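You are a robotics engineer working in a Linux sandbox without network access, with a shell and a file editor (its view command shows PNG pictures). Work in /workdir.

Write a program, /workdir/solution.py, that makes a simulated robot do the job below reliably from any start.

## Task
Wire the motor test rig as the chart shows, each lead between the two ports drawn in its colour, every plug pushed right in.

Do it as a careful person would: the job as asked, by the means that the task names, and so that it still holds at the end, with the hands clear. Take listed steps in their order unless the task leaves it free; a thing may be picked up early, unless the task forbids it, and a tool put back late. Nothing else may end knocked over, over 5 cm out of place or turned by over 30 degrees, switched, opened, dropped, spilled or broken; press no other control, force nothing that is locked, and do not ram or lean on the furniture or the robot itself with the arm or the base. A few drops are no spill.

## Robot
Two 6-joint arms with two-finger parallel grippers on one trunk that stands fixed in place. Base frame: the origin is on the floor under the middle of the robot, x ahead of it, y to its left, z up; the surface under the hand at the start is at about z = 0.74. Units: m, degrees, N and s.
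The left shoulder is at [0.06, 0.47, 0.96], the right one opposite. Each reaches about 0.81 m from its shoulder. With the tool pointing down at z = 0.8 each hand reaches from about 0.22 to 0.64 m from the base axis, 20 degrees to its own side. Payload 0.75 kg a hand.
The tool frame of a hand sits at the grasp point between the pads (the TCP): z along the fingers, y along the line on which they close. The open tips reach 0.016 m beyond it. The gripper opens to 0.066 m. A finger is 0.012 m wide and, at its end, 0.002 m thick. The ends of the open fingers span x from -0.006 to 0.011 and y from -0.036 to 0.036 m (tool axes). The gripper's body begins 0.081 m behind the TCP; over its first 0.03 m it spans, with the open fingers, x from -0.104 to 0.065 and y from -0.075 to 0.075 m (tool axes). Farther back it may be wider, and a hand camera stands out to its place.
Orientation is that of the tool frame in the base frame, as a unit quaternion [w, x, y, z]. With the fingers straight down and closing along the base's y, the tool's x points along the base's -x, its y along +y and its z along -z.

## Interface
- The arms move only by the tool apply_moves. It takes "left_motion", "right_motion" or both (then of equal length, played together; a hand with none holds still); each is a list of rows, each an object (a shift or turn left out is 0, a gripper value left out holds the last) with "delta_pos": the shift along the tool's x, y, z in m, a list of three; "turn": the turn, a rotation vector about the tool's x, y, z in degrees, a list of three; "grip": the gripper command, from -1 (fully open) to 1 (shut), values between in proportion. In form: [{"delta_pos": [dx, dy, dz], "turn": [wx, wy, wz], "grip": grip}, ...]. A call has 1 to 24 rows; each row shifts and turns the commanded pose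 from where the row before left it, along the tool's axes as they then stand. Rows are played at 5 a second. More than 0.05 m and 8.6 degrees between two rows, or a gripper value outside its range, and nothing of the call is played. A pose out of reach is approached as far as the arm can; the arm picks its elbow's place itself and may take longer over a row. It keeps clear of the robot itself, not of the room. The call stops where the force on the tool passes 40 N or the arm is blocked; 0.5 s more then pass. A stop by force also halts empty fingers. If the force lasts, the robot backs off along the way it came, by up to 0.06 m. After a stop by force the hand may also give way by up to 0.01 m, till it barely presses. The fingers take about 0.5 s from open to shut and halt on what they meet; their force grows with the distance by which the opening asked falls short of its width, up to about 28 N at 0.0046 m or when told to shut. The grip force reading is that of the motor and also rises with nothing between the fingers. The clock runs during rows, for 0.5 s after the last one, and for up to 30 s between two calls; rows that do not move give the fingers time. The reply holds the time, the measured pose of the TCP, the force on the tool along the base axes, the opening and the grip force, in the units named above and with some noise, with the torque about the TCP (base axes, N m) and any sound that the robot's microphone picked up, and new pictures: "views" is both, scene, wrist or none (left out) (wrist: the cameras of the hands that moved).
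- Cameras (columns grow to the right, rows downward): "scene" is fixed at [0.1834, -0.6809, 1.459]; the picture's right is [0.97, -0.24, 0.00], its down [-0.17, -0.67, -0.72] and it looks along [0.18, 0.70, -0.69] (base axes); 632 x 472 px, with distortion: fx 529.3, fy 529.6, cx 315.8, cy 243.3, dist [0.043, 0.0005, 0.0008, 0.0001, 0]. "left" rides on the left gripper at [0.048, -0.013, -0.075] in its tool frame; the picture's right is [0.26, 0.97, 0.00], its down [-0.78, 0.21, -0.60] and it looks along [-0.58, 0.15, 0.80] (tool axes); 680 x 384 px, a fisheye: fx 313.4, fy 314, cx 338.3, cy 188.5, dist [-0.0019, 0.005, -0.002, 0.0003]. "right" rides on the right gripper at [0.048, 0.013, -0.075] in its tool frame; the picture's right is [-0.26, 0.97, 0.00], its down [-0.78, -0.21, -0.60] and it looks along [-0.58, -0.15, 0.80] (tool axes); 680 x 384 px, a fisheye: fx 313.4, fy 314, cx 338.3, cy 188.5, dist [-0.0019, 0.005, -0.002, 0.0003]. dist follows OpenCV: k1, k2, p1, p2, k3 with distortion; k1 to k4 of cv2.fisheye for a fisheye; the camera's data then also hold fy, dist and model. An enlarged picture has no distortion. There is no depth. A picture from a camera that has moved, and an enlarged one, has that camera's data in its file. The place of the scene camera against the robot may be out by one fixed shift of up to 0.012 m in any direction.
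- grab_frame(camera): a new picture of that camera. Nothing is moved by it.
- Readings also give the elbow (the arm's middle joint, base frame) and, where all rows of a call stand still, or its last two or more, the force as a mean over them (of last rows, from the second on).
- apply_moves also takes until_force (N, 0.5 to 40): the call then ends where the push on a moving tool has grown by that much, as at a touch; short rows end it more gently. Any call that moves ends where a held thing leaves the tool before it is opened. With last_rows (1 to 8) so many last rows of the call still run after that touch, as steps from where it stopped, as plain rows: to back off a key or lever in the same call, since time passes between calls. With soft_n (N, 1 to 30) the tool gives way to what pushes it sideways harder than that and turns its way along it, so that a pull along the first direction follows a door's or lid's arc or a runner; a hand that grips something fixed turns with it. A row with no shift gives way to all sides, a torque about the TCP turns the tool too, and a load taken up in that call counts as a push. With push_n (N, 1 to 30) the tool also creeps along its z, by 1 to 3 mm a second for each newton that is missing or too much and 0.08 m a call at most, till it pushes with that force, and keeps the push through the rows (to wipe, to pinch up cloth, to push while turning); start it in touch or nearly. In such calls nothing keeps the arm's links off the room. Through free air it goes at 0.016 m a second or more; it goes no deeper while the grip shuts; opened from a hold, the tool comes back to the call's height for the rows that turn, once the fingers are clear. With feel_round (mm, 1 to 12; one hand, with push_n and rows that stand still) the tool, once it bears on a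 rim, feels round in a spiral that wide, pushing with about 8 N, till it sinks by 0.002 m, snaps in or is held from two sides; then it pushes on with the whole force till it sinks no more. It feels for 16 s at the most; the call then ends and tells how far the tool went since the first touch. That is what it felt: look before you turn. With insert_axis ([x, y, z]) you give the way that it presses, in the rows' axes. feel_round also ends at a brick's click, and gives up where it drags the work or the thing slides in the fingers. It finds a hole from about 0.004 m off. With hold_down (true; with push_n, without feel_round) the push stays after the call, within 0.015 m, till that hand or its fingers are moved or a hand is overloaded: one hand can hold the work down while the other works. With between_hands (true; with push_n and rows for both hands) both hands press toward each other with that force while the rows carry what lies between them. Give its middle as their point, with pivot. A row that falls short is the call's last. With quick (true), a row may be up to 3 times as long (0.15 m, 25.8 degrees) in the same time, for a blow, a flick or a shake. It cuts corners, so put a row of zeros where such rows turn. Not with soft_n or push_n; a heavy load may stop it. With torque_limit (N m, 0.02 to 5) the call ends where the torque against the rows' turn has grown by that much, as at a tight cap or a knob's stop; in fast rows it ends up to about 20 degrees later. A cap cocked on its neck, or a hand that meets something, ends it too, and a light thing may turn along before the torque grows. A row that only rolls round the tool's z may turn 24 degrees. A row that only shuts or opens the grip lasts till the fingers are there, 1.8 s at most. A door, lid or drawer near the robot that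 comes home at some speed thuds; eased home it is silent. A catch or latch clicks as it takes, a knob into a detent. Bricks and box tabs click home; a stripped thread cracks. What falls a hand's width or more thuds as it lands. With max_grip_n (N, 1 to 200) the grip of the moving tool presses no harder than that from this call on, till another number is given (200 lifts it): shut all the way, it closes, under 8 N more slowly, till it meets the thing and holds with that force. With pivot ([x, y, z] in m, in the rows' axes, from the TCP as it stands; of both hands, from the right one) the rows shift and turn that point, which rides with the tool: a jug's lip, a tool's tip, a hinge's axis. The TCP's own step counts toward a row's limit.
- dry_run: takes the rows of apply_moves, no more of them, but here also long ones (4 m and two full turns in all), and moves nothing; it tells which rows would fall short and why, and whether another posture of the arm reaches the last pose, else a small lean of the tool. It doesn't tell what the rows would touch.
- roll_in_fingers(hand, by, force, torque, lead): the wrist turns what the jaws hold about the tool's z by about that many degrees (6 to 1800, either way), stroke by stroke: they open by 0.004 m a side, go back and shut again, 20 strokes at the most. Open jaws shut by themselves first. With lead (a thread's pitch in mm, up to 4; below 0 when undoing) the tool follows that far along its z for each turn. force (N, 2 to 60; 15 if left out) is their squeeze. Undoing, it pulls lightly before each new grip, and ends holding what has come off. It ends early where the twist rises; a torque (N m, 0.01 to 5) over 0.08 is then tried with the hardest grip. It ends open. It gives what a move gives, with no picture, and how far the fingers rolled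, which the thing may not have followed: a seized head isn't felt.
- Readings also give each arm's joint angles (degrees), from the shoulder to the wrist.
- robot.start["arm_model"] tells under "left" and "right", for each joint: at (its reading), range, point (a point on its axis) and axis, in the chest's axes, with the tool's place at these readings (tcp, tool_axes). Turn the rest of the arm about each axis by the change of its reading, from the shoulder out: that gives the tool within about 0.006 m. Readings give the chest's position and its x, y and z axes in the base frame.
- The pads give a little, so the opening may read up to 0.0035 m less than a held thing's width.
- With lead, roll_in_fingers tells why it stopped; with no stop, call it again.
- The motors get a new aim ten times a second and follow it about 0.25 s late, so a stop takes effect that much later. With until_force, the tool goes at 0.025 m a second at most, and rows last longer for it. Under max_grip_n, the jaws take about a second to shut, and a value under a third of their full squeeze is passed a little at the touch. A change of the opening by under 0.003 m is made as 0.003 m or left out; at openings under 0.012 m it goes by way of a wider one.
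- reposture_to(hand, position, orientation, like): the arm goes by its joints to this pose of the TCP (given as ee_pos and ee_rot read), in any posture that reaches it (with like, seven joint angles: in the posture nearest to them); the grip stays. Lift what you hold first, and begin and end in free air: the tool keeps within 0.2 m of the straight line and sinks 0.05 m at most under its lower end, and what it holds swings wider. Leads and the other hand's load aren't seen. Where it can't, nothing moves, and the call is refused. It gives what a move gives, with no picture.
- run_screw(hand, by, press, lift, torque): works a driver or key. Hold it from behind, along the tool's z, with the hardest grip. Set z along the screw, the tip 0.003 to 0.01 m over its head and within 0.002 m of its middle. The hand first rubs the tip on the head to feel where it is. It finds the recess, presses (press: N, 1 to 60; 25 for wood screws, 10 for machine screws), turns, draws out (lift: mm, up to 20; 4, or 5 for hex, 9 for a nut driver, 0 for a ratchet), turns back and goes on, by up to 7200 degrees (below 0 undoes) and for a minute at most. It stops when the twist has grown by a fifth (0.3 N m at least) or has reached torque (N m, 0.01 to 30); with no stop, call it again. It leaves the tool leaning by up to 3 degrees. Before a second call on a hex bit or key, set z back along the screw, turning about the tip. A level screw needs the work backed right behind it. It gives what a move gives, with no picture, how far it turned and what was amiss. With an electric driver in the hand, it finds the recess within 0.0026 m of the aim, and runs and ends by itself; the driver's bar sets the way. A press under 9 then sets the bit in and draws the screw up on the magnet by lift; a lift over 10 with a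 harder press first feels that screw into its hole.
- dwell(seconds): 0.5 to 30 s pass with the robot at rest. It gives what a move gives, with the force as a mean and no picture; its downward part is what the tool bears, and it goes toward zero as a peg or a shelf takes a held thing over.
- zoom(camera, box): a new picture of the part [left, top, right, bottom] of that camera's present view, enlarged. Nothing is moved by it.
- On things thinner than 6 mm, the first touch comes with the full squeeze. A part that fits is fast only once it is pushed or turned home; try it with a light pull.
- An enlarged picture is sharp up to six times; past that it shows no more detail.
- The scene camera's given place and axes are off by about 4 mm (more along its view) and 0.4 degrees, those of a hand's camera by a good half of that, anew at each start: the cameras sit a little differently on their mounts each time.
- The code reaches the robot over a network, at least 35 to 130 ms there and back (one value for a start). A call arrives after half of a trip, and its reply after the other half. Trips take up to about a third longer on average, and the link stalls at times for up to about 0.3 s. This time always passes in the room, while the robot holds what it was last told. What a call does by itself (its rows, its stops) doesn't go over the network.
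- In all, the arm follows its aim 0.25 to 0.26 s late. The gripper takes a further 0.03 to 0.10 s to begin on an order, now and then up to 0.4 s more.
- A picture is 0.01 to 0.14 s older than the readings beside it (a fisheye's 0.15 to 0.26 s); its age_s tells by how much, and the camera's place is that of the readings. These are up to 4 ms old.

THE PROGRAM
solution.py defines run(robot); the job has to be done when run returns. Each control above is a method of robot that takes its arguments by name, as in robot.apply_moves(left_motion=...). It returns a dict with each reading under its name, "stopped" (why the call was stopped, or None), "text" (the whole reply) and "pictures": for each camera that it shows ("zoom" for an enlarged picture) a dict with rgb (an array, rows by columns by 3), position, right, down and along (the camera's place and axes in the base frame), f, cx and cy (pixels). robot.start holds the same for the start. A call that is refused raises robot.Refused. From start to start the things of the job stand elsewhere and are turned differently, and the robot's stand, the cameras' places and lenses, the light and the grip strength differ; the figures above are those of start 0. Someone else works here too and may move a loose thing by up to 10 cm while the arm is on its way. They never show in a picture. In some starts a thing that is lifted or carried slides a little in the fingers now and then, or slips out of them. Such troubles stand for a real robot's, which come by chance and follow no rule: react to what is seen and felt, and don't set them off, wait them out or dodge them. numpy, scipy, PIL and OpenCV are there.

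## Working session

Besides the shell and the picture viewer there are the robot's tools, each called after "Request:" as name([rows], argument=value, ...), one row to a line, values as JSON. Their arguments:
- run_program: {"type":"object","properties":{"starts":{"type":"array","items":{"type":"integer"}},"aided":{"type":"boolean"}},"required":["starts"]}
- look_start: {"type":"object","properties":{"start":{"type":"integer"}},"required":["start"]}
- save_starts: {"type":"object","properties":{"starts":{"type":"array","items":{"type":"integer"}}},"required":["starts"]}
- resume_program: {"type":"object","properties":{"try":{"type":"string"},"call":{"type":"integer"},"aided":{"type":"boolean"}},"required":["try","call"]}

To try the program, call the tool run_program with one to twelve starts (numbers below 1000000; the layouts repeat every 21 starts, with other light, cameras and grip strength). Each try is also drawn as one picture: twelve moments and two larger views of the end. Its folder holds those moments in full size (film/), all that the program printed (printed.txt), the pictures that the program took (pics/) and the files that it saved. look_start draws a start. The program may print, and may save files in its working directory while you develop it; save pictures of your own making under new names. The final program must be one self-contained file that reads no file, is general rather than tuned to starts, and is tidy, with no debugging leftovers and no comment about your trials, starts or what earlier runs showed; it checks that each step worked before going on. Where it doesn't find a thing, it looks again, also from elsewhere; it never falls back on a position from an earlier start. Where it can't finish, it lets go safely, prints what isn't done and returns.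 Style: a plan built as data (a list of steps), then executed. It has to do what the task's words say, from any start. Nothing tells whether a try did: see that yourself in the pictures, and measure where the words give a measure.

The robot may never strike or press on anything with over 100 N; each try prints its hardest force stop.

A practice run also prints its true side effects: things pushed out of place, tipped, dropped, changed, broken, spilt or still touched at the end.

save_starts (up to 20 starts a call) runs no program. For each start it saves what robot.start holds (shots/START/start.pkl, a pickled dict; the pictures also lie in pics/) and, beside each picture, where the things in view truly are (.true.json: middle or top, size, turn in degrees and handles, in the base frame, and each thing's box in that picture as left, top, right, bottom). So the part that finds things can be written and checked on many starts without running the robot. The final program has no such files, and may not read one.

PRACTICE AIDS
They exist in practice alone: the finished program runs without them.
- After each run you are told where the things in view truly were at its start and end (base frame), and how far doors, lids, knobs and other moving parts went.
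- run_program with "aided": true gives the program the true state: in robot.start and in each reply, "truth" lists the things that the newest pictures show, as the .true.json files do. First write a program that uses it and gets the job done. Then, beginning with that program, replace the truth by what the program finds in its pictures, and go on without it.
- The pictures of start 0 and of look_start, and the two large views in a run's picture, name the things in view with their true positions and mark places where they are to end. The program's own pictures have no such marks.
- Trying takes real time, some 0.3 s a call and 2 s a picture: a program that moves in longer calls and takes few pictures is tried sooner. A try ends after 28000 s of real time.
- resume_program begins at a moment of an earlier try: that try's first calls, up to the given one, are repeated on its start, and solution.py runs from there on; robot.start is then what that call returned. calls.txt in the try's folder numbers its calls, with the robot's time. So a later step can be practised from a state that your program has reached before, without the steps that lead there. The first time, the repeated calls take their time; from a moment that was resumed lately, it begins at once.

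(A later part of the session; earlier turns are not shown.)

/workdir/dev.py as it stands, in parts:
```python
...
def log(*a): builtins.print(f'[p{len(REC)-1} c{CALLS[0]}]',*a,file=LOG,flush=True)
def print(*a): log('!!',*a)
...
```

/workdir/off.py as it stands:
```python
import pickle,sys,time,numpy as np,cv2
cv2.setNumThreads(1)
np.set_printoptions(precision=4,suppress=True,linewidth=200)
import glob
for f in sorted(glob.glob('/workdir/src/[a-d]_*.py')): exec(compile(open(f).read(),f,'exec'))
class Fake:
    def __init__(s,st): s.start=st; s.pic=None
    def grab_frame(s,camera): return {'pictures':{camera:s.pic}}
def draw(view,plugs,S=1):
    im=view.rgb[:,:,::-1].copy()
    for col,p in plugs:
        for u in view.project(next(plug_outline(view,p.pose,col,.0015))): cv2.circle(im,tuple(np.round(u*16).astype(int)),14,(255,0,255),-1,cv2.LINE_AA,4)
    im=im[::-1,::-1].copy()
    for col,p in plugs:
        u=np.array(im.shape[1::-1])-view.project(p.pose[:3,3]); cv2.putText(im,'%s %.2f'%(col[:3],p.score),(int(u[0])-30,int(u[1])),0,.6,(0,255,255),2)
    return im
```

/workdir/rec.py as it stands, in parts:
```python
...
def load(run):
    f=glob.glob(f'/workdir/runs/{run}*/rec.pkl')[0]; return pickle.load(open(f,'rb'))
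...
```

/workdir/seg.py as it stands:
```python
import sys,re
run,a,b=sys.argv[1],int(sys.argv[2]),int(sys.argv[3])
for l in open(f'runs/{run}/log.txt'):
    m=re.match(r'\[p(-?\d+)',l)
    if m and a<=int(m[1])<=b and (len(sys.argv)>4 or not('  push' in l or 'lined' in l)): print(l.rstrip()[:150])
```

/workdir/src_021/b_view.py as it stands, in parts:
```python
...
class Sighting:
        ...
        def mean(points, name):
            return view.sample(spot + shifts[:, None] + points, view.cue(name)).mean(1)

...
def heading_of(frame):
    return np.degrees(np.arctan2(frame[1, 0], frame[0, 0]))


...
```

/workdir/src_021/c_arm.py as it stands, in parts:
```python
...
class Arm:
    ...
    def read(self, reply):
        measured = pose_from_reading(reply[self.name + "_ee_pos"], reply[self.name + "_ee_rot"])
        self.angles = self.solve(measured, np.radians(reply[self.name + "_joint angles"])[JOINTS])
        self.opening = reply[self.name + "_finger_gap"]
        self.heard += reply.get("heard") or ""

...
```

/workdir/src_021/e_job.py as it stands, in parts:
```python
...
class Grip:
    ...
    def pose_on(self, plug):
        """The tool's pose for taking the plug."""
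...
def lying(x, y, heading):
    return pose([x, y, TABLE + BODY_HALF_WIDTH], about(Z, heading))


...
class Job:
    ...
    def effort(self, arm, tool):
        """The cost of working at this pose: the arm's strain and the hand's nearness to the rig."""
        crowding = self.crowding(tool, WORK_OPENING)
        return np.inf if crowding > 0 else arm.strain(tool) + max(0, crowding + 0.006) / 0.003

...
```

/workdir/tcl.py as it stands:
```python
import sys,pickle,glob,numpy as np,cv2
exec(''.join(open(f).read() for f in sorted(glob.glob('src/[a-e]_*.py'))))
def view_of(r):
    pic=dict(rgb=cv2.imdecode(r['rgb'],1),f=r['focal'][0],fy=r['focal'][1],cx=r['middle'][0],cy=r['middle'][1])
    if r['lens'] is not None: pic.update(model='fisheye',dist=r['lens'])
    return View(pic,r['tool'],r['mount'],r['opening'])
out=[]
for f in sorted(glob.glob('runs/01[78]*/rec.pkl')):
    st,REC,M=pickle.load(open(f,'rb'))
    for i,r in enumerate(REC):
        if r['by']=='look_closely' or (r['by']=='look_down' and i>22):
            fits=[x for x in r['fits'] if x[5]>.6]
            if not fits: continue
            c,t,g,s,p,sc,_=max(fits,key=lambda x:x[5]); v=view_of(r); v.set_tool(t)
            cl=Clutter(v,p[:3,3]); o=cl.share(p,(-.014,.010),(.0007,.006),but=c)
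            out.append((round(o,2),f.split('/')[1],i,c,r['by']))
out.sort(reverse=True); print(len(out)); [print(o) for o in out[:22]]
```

View /workdir/v/a.png

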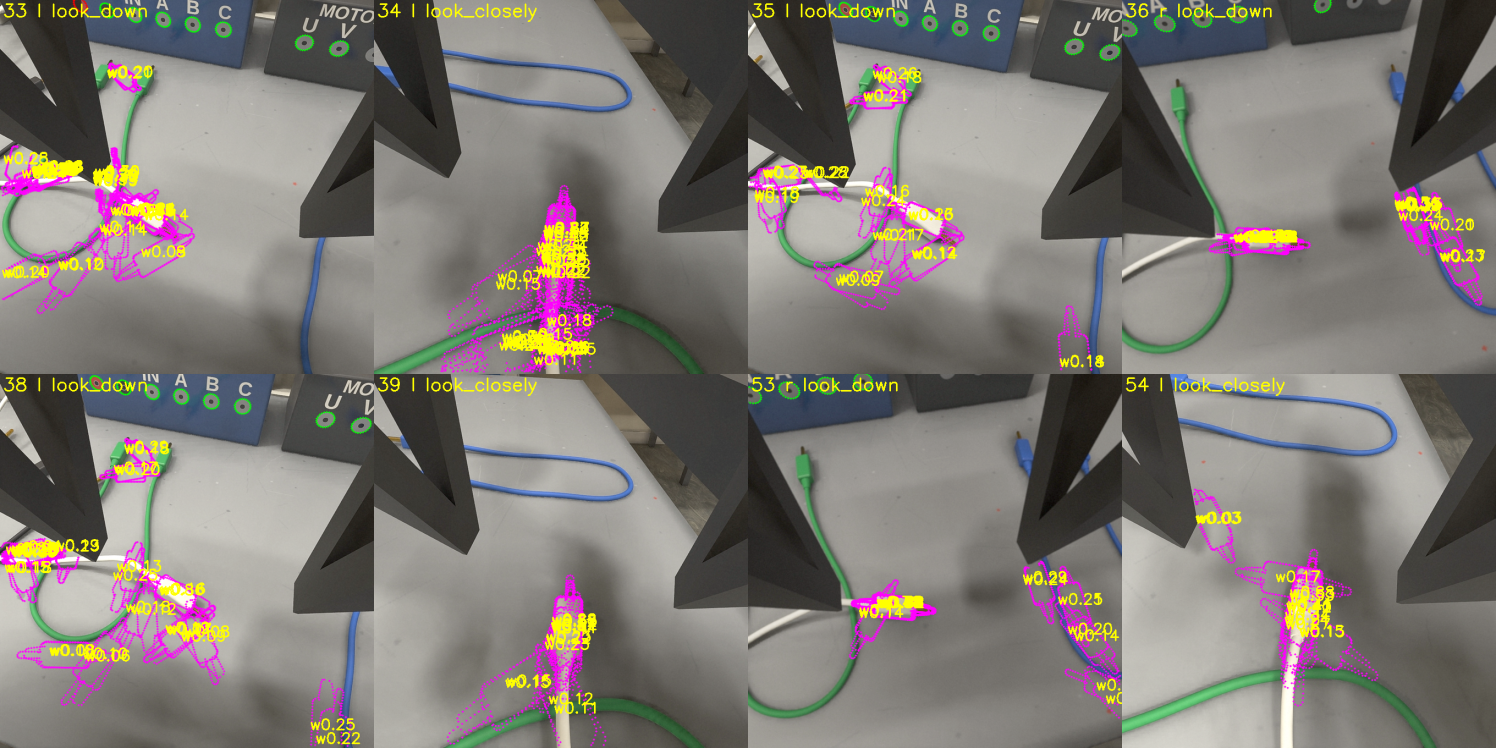

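```bash
cd /workdir && cat > t1.py <<'EOF'
exec(open('tcl.py').read().split('out=[]')[0])
st,REC,M=pickle.load(open(f'runs/021_start55/rec.pkl','rb'))
for i in (38,39,40,41,53,54,55):
    r=REC[i]
    for c,t,g,s,p,sc,_ in sorted(r['fits'],key=lambda x:-x[5])[:2]: print(i,r['by'],round(sc,2),(p[:3,3]*1000).round(1),round(heading_of(p)),round(np.degrees(np.arcsin(p[2,0]))))
EOF
python3 t1.py; python3 seg.py 021_start70 36 75 | cut -c1-160;  echo; python3 seg.py 021_start71 125 185 | grep -v "push\|lined\|inspect" | cut -c1-160; python3 rec.py 021_start71 4 .55 123,130,131,140,141,142,152,155,160,169,178,179 n
```

```text
38 look_down 0.86 [284.9  -8.  747. ] -113 -1
38 look_down 0.39 [284.7 106.9 747.9] 113 2
39 look_closely 0.88 [282.1  -9.6 750.5] -105 -22
39 look_closely 0.65 [281.2 -12.  746.2] -105 -15
40 look_down 0.85 [285.   -8.  746.9] -113 -1
40 look_down 0.58 [284.   -8.4 748.9] 73 14
41 look_closely 0.88 [281.8  -9.1 750.2] -105 -22
41 look_closely 0.56 [281.2 -10.  745.9] -104 -5
53 look_down 0.82 [285.1  -9.1 749.3] -106 -17
53 look_down 0.82 [285.1  -9.1 749.3] -106 -17
54 look_closely 0.88 [282.   -9.3 748.2] -105 -21
54 look_closely 0.53 [282.1  -8.6 746. ] -104 -2
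55 grasp 0.9 [282.3  -9.1 749.3] -105 -21
[p36 c105]  inspect [ 0.4  0.2 -0.6] 0.69 port 4 [3, 5, 4]
[p36 c105] === wire white
[p37 c108] found [487.7 -99.8 745.3] 3; [485.  -45.6 745.3] 3;
[p37 c108] pass_across
[p38 c110] pick right 20 0 0.0 [487.7 -99.8 745.3] 3
[p41 c120]  hold [ 1.3 -0.2 12.7] [ 0.1 18.5  0.8] 0.0108 0.86
[p41 c120] hoist right [ 400.3 -125.   746. ] 0 1 0
[p41 c123] lay_down [370.3 -25.  746. ] 0
[p42 c129] found [345.3  -8.8 745.4] 69;
[p42 c129] pass_across
[p43 c131] pick right 20 0 0.0 [345.3  -8.8 745.4] 69
[p44 c133]  style 4
[p46 c140]  hold [-4.2  0.  18.5] [-0.2 19.5 -0.4] 0.0108 0.82
[p46 c140] hoist right [ 400.2 -137.5  746. ] 0 1 0
[p46 c143] lay_down [370.2 -37.5 746. ] 0
[p47 c149] found [355.6 -28.  744.2] 92;
[p47 c149] pass_across
[p48 c151] pick right 20 0 0.0 [355.6 -28.  744.2] 92
[p51 c161]  hold [ 0.3 -0.1 15.4] [ 0.1 23.  -0. ] 0.0108 0.79
[p51 c161] hoist right [ 413.  -137.5  746. ] 0 1 0
[p51 c164] lay_down [383.  -37.5 746. ] 0
[p52 c170] found [374.8 -66.1 744.3] 111;
[p52 c170] pass_across
[p53 c172] pick right 20 0 0.0 [374.8 -66.1 744.3] 111
[p56 c181]  hold [ 1.9  0.  15.7] [-0.5 20.7 -0. ] 0.0108 0.85
[p56 c181] hoist right [ 400.6 -125.   746. ] 0 1 0
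[p56 c184] lay_down [370.6 -25.  746. ] 0
[p57 c190] found [364.3 -22.9 743.6] 99;
[p57 c190] pass_across
[p58 c192] pick right 20 0 0.0 [364.3 -22.9 743.6] 99
[p61 c201]  hold [ 2.4 -0.  14.3] [-0.4 18.9  0.3] 0.0108 0.84
[p61 c201] hoist right [ 425.8 -137.5  746. ] 0 1 0
[p61 c204] lay_down [395.8 -37.5 746. ] 0
[p62 c210] found [387.  -39.5 743.8] 90;
[p62 c210] pass_across
[p63 c212] pick right 20 0 0.0 [387.  -39.5 743.8] 90
[p66 c222]  hold [-0.6 -0.  14.5] [-0.3 17.4 -0.5] 0.0108 0.82
[p66 c222] hoist right [ 375.9 -137.5  746. ] 0 1 0
[p66 c225] lay_down [345.9 -37.5 746. ] 0
[p67 c231] found [345.  -47.9 744.6] -20;
[p68 c234] pick left 25 0 0.0 [345.  -47.9 744.6] -20
[p71 c243]  hold [ 0.   0.1 13.5] [ 0.2 25.3 -0.1] 0.0108 0.80
[p71 c243] hoist left [408.5 205.2 746. ] 65 -1.0 0
[p71 c246] plug_in 5
[p74 c258]  inspect [ 0.4  0.2 -0.3] 0.73 port 5 [3, 6]
[p75 c260] found [372.6 171.9 744.6] 98;
[p75 c260] pick left 20 0 0.0 [372.6 171.9 744.6] 98

[p127 c419]  hold [ 1.3 -0.2 14.1] [-0.  23.8 -0.5] 0.0108 0.82
[p127 c419] hoist right [362.5 -48.8 746. ] 65 -1.0 0
[p127 c422] plug_in 11
[p131 c437] found [ 304.8 -110.2  747.2] 82;
[p131 c437] start_afresh
[p134 c452] heard pop
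[p134 c452] hoist right [362.5 -36.2 746. ] 65 -1.0 0
[p134 c455] plug_in 11
[p140 c476] found [ 382.6 -109.6  744.1] 81;
[p140 c476] pick right 20 0 0.0 [ 382.6 -109.6  744.1] 81
[p141 c478]  style 4
[p142 c481] !! blue lead: a cord lies over the blue plug
[p143 c485] found [ 383.9 -108.3  744.3] 81;
[p143 c485] start_afresh
[p146 c499] heard pop
[p146 c499] hoist right [350.  -48.6 746. ] 65 -1.0 0
[p146 c502] plug_in 11
[p154 c525] found [ 338.1 -107.2  748.6] 99;
[p154 c525] pick right 20 0 0.0 [ 338.1 -107.2  748.6] 99
[p155 c527]  style 4
[p156 c530] !! blue lead: a cord lies over the blue plug
[p161 c542] found [ 334.9 -109.8  744.5] 106;
[p161 c542] start_afresh
[p164 c556] heard pop
[p164 c556] hoist right [362.5 -48.4 746. ] 65 -1.0 0
[p164 c559] plug_in 11
[p170 c579] found [331.9 -96.1 751.6] 115;
[p170 c579] start_afresh
[p173 c593] heard pop
[p173 c593] hoist right [312.5   1.8 746. ] 65 -1.0 0
[p173 c596] plug_in 11
[p178 c613] found [285.9  -8.1 746.3] 124;
[p178 c613] pick right 20 0 0.0 [285.9  -8.1 746.3] 124
[p181 c623]  hold [-1.3 -0.1 13.1] [ 0.4 20.1  0.1] 0.0108 0.85
[p181 c623] plug_in 7
[p185 c638] === wire red
```

View /workdir/v/a.png

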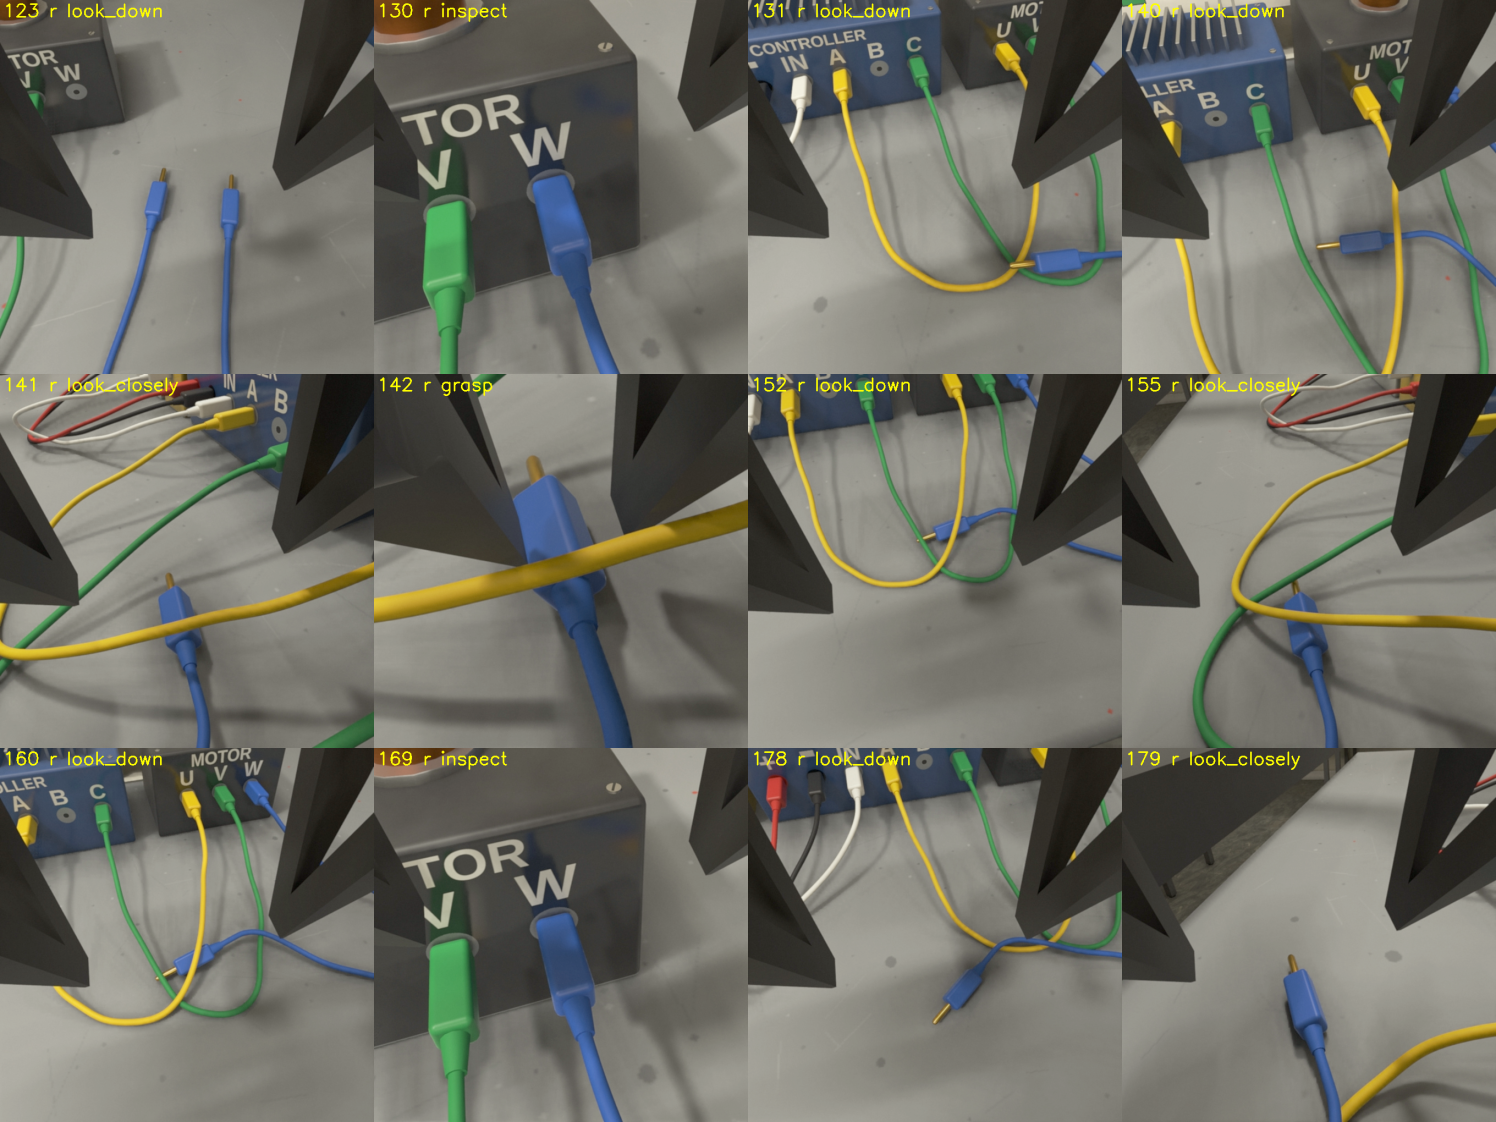

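```bash
cd /workdir && cat > ls2.py <<'EOF'
import glob,re,numpy as np
PA=np.array([-0.293,-0.253,-0.158,-0.0825,-0.0495,-0.0165,0.0165,0.0495,0.0825,0.165,0.198,0.231])
num=lambda s:[float(x) for x in re.findall(r'-?\d+\.?\d*',s)]
H=[];P=[]
for f in sorted(glob.glob('runs/01[89]*/log.txt')+glob.glob('runs/02*/log.txt')):
    L=[l.split('] ',1)[-1].strip() for l in open(f)]
    rig=num([l for l in L if l.startswith('cal')][-1].split('] [')[-1])
    for i,l in enumerate(L):
        if l.startswith('hoist'):
            arm=l.split()[1]; land=num(l)[:2]
            nxt=L[i+1]
            j=next((k for k in range(i+1,len(L)) if L[k].startswith(('found','hoist','===','start_afresh'))),None)
            if j is None or not L[j].startswith('found') or any(x.startswith('!!') for x in L[i:j]): continue
            plugs=[num(x) for x in L[j][5:].split(';') if x.strip()]
            follow=L[j+1].split()[0]
            if nxt.startswith('plug_in'):
                port=int(nxt.split()[1]); py=(rig[1]-PA[port])*1000; side=np.sign(land[1]-py)
                p=plugs[0] if plugs else [np.nan]*4
                H.append((arm,port,side*(land[1]-py),land[0]-rig[0]*1000,p[0]-land[0],side*(p[1]-land[1]),side*p[3],land[1]*(1 if arm=='left' else -1),follow,f.split('/')[1]))
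            elif nxt.startswith('lay_down'):
                pl=num(nxt); p=min(plugs,key=lambda p:np.hypot(p[0]-pl[0],p[1]-pl[1])) if plugs else [np.nan]*4
                P.append((arm,pl[0],pl[1],round(p[0]-pl[0]),round(p[1]-pl[1]),p[3],follow,len(plugs),f.split('/')[1]))
a=np.array([h[2:8] for h in H]); fol=np.array([h[8] for h in H])
print(len(H))
for lo,hi in((-200,-55),(-55,-30),(-30,0),(0,50),(50,150),(150,500)):
    m=(a[:,5]>=lo)&(a[:,5]<hi); print(lo,hi,m.sum(),np.nanmean(a[m,2:5],0).round(),np.nanstd(a[m,2:5],0).round(),(fol[m]!='pick').mean().round(2))
for lo,hi in((0,80),(80,120),(120,160),(160,200),(200,300)):
    m=(a[:,0]>=lo)&(a[:,0]<hi); print('apart',lo,hi,m.sum(),np.nanmean(a[m,2:5],0).round(),np.nanstd(a[m,2:5],0).round(),(fol[m]!='pick').mean().round(2))
for port in range(12):
  for arm in('left','right'):
    m=np.array([h[1]==port and h[0]==arm for h in H])
    if m.sum(): print(port,arm,m.sum(),np.nanmean(a[m,:5],0).round(),np.nanstd(a[m,2:5],0).round(),(fol[m]=='start_afresh').sum(),(fol[m]=='move_over').sum())
for p in sorted(P,key=lambda p:(p[0],p[2])): print(p)
EOF
python3 ls2.py
```

```text
276
-200 -55 7 [-18. -41.  84.] [45. 30. 40.] 0.29
-55 -30 70 [ -2. -25.  57.] [42. 51. 68.] 0.2
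-30 0 13 [17. -4. 82.] [27. 40. 24.] 0.38
0 50 38 [  3. -13.  67.] [35. 33. 22.] 0.05
50 150 66 [-20.  -7.  74.] [31. 39. 18.] 0.03
150 500 82 [-25.   0.  74.] [44. 28. 35.] 0.02
apart 0 80 24 [ -4. -45.  60.] [46. 67. 68.] 0.29
apart 80 120 43 [-28.   2.  76.] [44. 36. 46.] 0.14
apart 120 160 77 [-10. -10.  68.] [40. 39. 42.] 0.06
apart 160 200 112 [-9. -6. 73.] [38. 31. 19.] 0.05
apart 200 300 20 [-10. -36.  55.] [29. 29. 78.] 0.15
0 left 15 [ 123. -130.  -35.  -20.   74.] [30. 26. 17.] 2 0
1 left 29 [ 163. -139.  -41.   -8.   77.] [39. 20. 18.] 0 0
2 left 29 [ 151. -153.  -10.   -5.   74.] [34. 44. 21.] 2 0
3 left 29 [ 162. -166.    4.   15.   71.] [27. 15. 10.] 0 0
4 left 12 [ 139. -152.    7.  -16.   53.] [25. 27. 11.] 0 0
5 left 8 [ 117. -129.  -67.   11.  119.] [35. 36. 36.] 0 0
5 right 14 [  71. -174.  -18.  -41.   94.] [33. 34. 42.] 0 5
6 left 32 [  88. -152.   -6.  -23.   53.] [49. 63. 65.] 3 6
6 right 1 [ 124. -131.  -47.  -14. -154.] [0. 0. 0.] 0 0
7 right 11 [ 176. -167.   -8.   18.   77.] [33. 29. 18.] 0 0
8 left 4 [  93. -168.   31.    6.   59.] [35. 11. 23.] 0 0
9 right 15 [ 141. -154.  -23.    9.   85.] [21. 43. 16.] 1 0
10 right 38 [ 157. -163.   10.   -8.   63.] [47. 24. 18.] 0 0
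11 right 39 [ 185. -163.  -13.  -37.   62.] [27. 38. 68.] 3 5
('left', 370.8, -25.0, 13, 12, -15.0, 'pick', 2, '018_start18')
('left', 312.5, -25.0, 1, 0, 1.0, 'pick', 2, '019_start42')
('left', 368.7, -25.0, 6, -8, -41.0, 'pick', 1, '020_start58')
('left', 369.4, -25.0, 12, 4, -33.0, 'pick', 1, '020_start60')
('left', 369.8, -25.0, 8, 1, -36.0, 'pick', 1, '021_start60')
('left', 312.5, -25.0, 32, 11, -7.0, 'pick', 1, '021_start63')
('left', 369.9, -12.5, 3, -7, -9.0, 'pick', 1, '018_start37')
('left', 364.6, -12.5, 4, 3, -13.0, 'pick', 2, '019_start48')
('left', 364.9, -12.5, 4, 2, -15.0, 'pick', 2, '021_start69')
('left', 369.1, -0.0, -6, -17, -21.0, 'pick', 1, '019_start44')
('left', 394.9, -0.0, 3, -5, -29.0, 'pick', 1, '019_start46')
('left', 367.5, -0.0, 29, -2, -38.0, 'pick', 2, '021_start65')
('left', 395.4, -0.0, 2, -5, -29.0, 'pick', 1, '021_start67')
('right', 368.8, -50.0, -3, -62, -40.0, 'pick', 1, '018_start17')
('right', 366.6, -50.0, 1, 0, 7.0, 'pick', 2, '020_start59')
('right', 300.0, -37.5, -2, -4, 5.0, 'pick', 2, '018_start14')
('right', 368.5, -37.5, 2, 6, 2.0, 'pick', 1, '019_start49')
('right', 300.0, -37.5, 1, -2, 7.0, 'pick', 1, '020_start56')
('right', 369.0, -37.5, 4, 1, 42.0, 'pass_across', 1, '021_start49')
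('right', 370.2, -37.5, -15, 10, 92.0, 'pass_across', 1, '021_start70')
('right', 383.0, -37.5, -8, -29, 111.0, 'pass_across', 1, '021_start70')
('right', 395.8, -37.5, -9, -2, 90.0, 'pass_across', 1, '021_start70')
('right', 345.9, -37.5, -1, -10, -20.0, 'pick', 1, '021_start70')
('right', 312.5, -25.0, 1, 0, 7.0, 'pick', 2, '018_start33')
('right', 368.9, -25.0, -24, 22, 66.0, 'pass_across', 1, '019_start49')
('right', 368.9, -25.0, -26, 20, 63.0, 'pick', 1, '020_start49')
('right', 312.5, -25.0, 2, 0, 7.0, 'pick', 2, '020_start54')
('right', 369.0, -25.0, -24, 17, 66.0, 'pass_across', 1, '021_start49')
('right', 370.3, -25.0, -25, 16, 69.0, 'pass_across', 1, '021_start70')
('right', 370.6, -25.0, -6, 2, 99.0, 'pass_across', 1, '021_start70')
('right', 363.1, -12.5, 5, 14, 48.0, 'pick', 1, '019_start45')
('right', 364.1, -12.5, -47, 30, 90.0, 'pick', 2, '020_start45')
('right', 363.6, -12.5, -23, 14, 78.0, 'pick', 1, '021_start66')
('right', 368.2, 12.5, 7, 4, 14.0, 'pick', 1, '021_start68')
('right', 325.0, 25.0, 3, -2, 14.0, 'pick', 2, '019_start50')
('right', 325.0, 25.0, 4, 1, 29.0, 'pick', 1, '021_start71')
('right', 356.6, 37.5, 2, -2, 14.0, 'pick', 2, '019_start47')
('right', 325.0, 37.5, 3, 0, 26.0, 'pick', 1, '019_start51')
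('right', 356.4, 37.5, -26, 7, 89.0, 'pick', 1, '021_start49')
```

```bash
cd /workdir && cat > t1.py <<'EOF'
exec(open('tcl.py').read().split('out=[]')[0])
np.set_printoptions(precision=1,suppress=True,linewidth=200)
st,REC,M=pickle.load(open(f'runs/021_start70/rec.pkl','rb'))
class R: start=st
j=Job(R); j.rig.state[:3]=[.533,.074,0]; L,Rr=j.arms
ys=np.arange(-.05,.08,.0125); print(ys*1000)
for x in (.325,.37,.41):
    print('x',x)
    print(' right 0',np.array([j.effort(Rr,Grip(0).pose_on(lying(x,y,0))) for y in ys]))
    print(' right 45',np.array([j.effort(Rr,Grip(0).pose_on(lying(x,y,45))) for y in ys]))
    for h in (0,45,70,90,110): print(' left',h,np.array([min(j.effort(L,Grip(0,pitch=p).pose_on(lying(x,y,h)))+((p-20)/15)**2 for p in (20,)) for y in ys]),np.array([min(j.effort(L,Grip(0,pitch=p,roll=r).pose_on(lying(x,y,h)))+((p-20)/15)**2+abs(r)/8 for p in (-10,0,10,15,20) for r in (0,8,-8)) for y in ys]))
EOF
python3 t1.py
```

```text
[-50.  -37.5 -25.  -12.5  -0.   12.5  25.   37.5  50.   62.5  75. ]
x 0.325
 right 0 [0.  0.  0.  0.  0.  0.  0.  0.1 0.4 0.8 1.5]
 right 45 [0.1 0.  0.  0.  0.  0.  0.  0.  0.  0.  0.1]
 left 0 [0.4 0.1 0.  0.  0.  0.  0.  0.  0.  0.  0. ] [0.4 0.1 0.  0.  0.  0.  0.  0.  0.  0.  0. ]
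 left 45 [inf inf 2.  1.2 0.7 0.3 0.1 0.  0.  0.  0. ] [2.4 1.8 1.4 1.  0.5 0.3 0.1 0.  0.  0.  0. ]
 left 70 [inf inf inf inf 2.2 1.4 0.8 0.4 0.1 0.  0. ] [3.4 2.8 2.2 1.7 1.1 0.8 0.5 0.2 0.1 0.  0. ]
 left 90 [inf inf inf inf inf inf 1.7 1.1 0.6 0.3 0.1] [3.5 2.9 2.4 2.  1.5 1.  0.7 0.5 0.3 0.2 0.1]
 left 110 [inf inf inf inf inf inf 4.1 3.3 2.6 2.1 1.8] [6.2 5.4 4.5 4.  3.7 3.1 2.6 2.3 2.1 1.8 1.7]
x 0.37
 right 0 [0.  0.  0.  0.  0.  0.  0.2 0.6 1.1 1.8 inf]
 right 45 [0.  0.  0.  0.  0.  0.  0.  0.  0.  0.2 0.5]
 left 0 [1.1 0.6 0.2 0.  0.  0.  0.  0.  0.  0.  0. ] [1.1 0.6 0.2 0.  0.  0.  0.  0.  0.  0.  0. ]
 left 45 [inf inf inf inf 1.7 1.  0.5 0.2 0.  0.  0. ] [3.5 2.8 2.2 1.7 1.3 0.9 0.5 0.2 0.  0.  0. ]
 left 70 [inf inf inf inf inf inf 2.  1.3 0.8 0.4 0.1] [4.5 3.8 3.3 2.6 2.1 1.7 1.1 0.8 0.5 0.2 0.1]
 left 90 [inf inf inf inf inf inf inf inf 1.6 1.  0.6] [5.1 4.3 3.5 2.9 2.4 2.1 1.5 1.1 0.7 0.5 0.3]
 left 110 [inf inf inf inf inf inf inf inf inf 2.7 2.1] [6.3 5.7 4.9 4.2 3.6 3.2 2.9 2.4 1.9 1.6 1.4]
x 0.41
 right 0 [0.  0.  0.  0.  0.2 0.5 0.9 1.5 inf inf inf]
 right 45 [0.  0.  0.  0.  0.  0.  0.  0.2 0.5 0.9 1.4]
 left 0 [2.2 1.5 0.9 0.5 0.2 0.  0.  0.  0.  0.  0. ] [1.8 1.4 0.9 0.5 0.2 0.  0.  0.  0.  0.  0. ]
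 left 45 [inf inf inf inf inf 2.2 1.5 0.9 0.5 0.2 0. ] [inf 4.8 3.3 2.6 2.  1.6 1.3 0.9 0.5 0.2 0. ]
 left 70 [inf inf inf inf inf inf inf inf 2.  1.3 0.8] [6.6 6.  4.4 3.8 3.2 2.6 2.1 1.7 1.2 0.8 0.5]
 left 90 [inf inf inf inf inf inf inf inf inf inf 1.8] [6.5 5.9 4.9 4.2 3.7 3.  2.5 2.2 1.7 1.2 0.8]
 left 110 [inf inf inf inf inf inf inf inf inf inf inf] [7.1 6.3 5.7 5.1 4.4 3.7 3.2 2.7 2.4 2.1 1.6]
```

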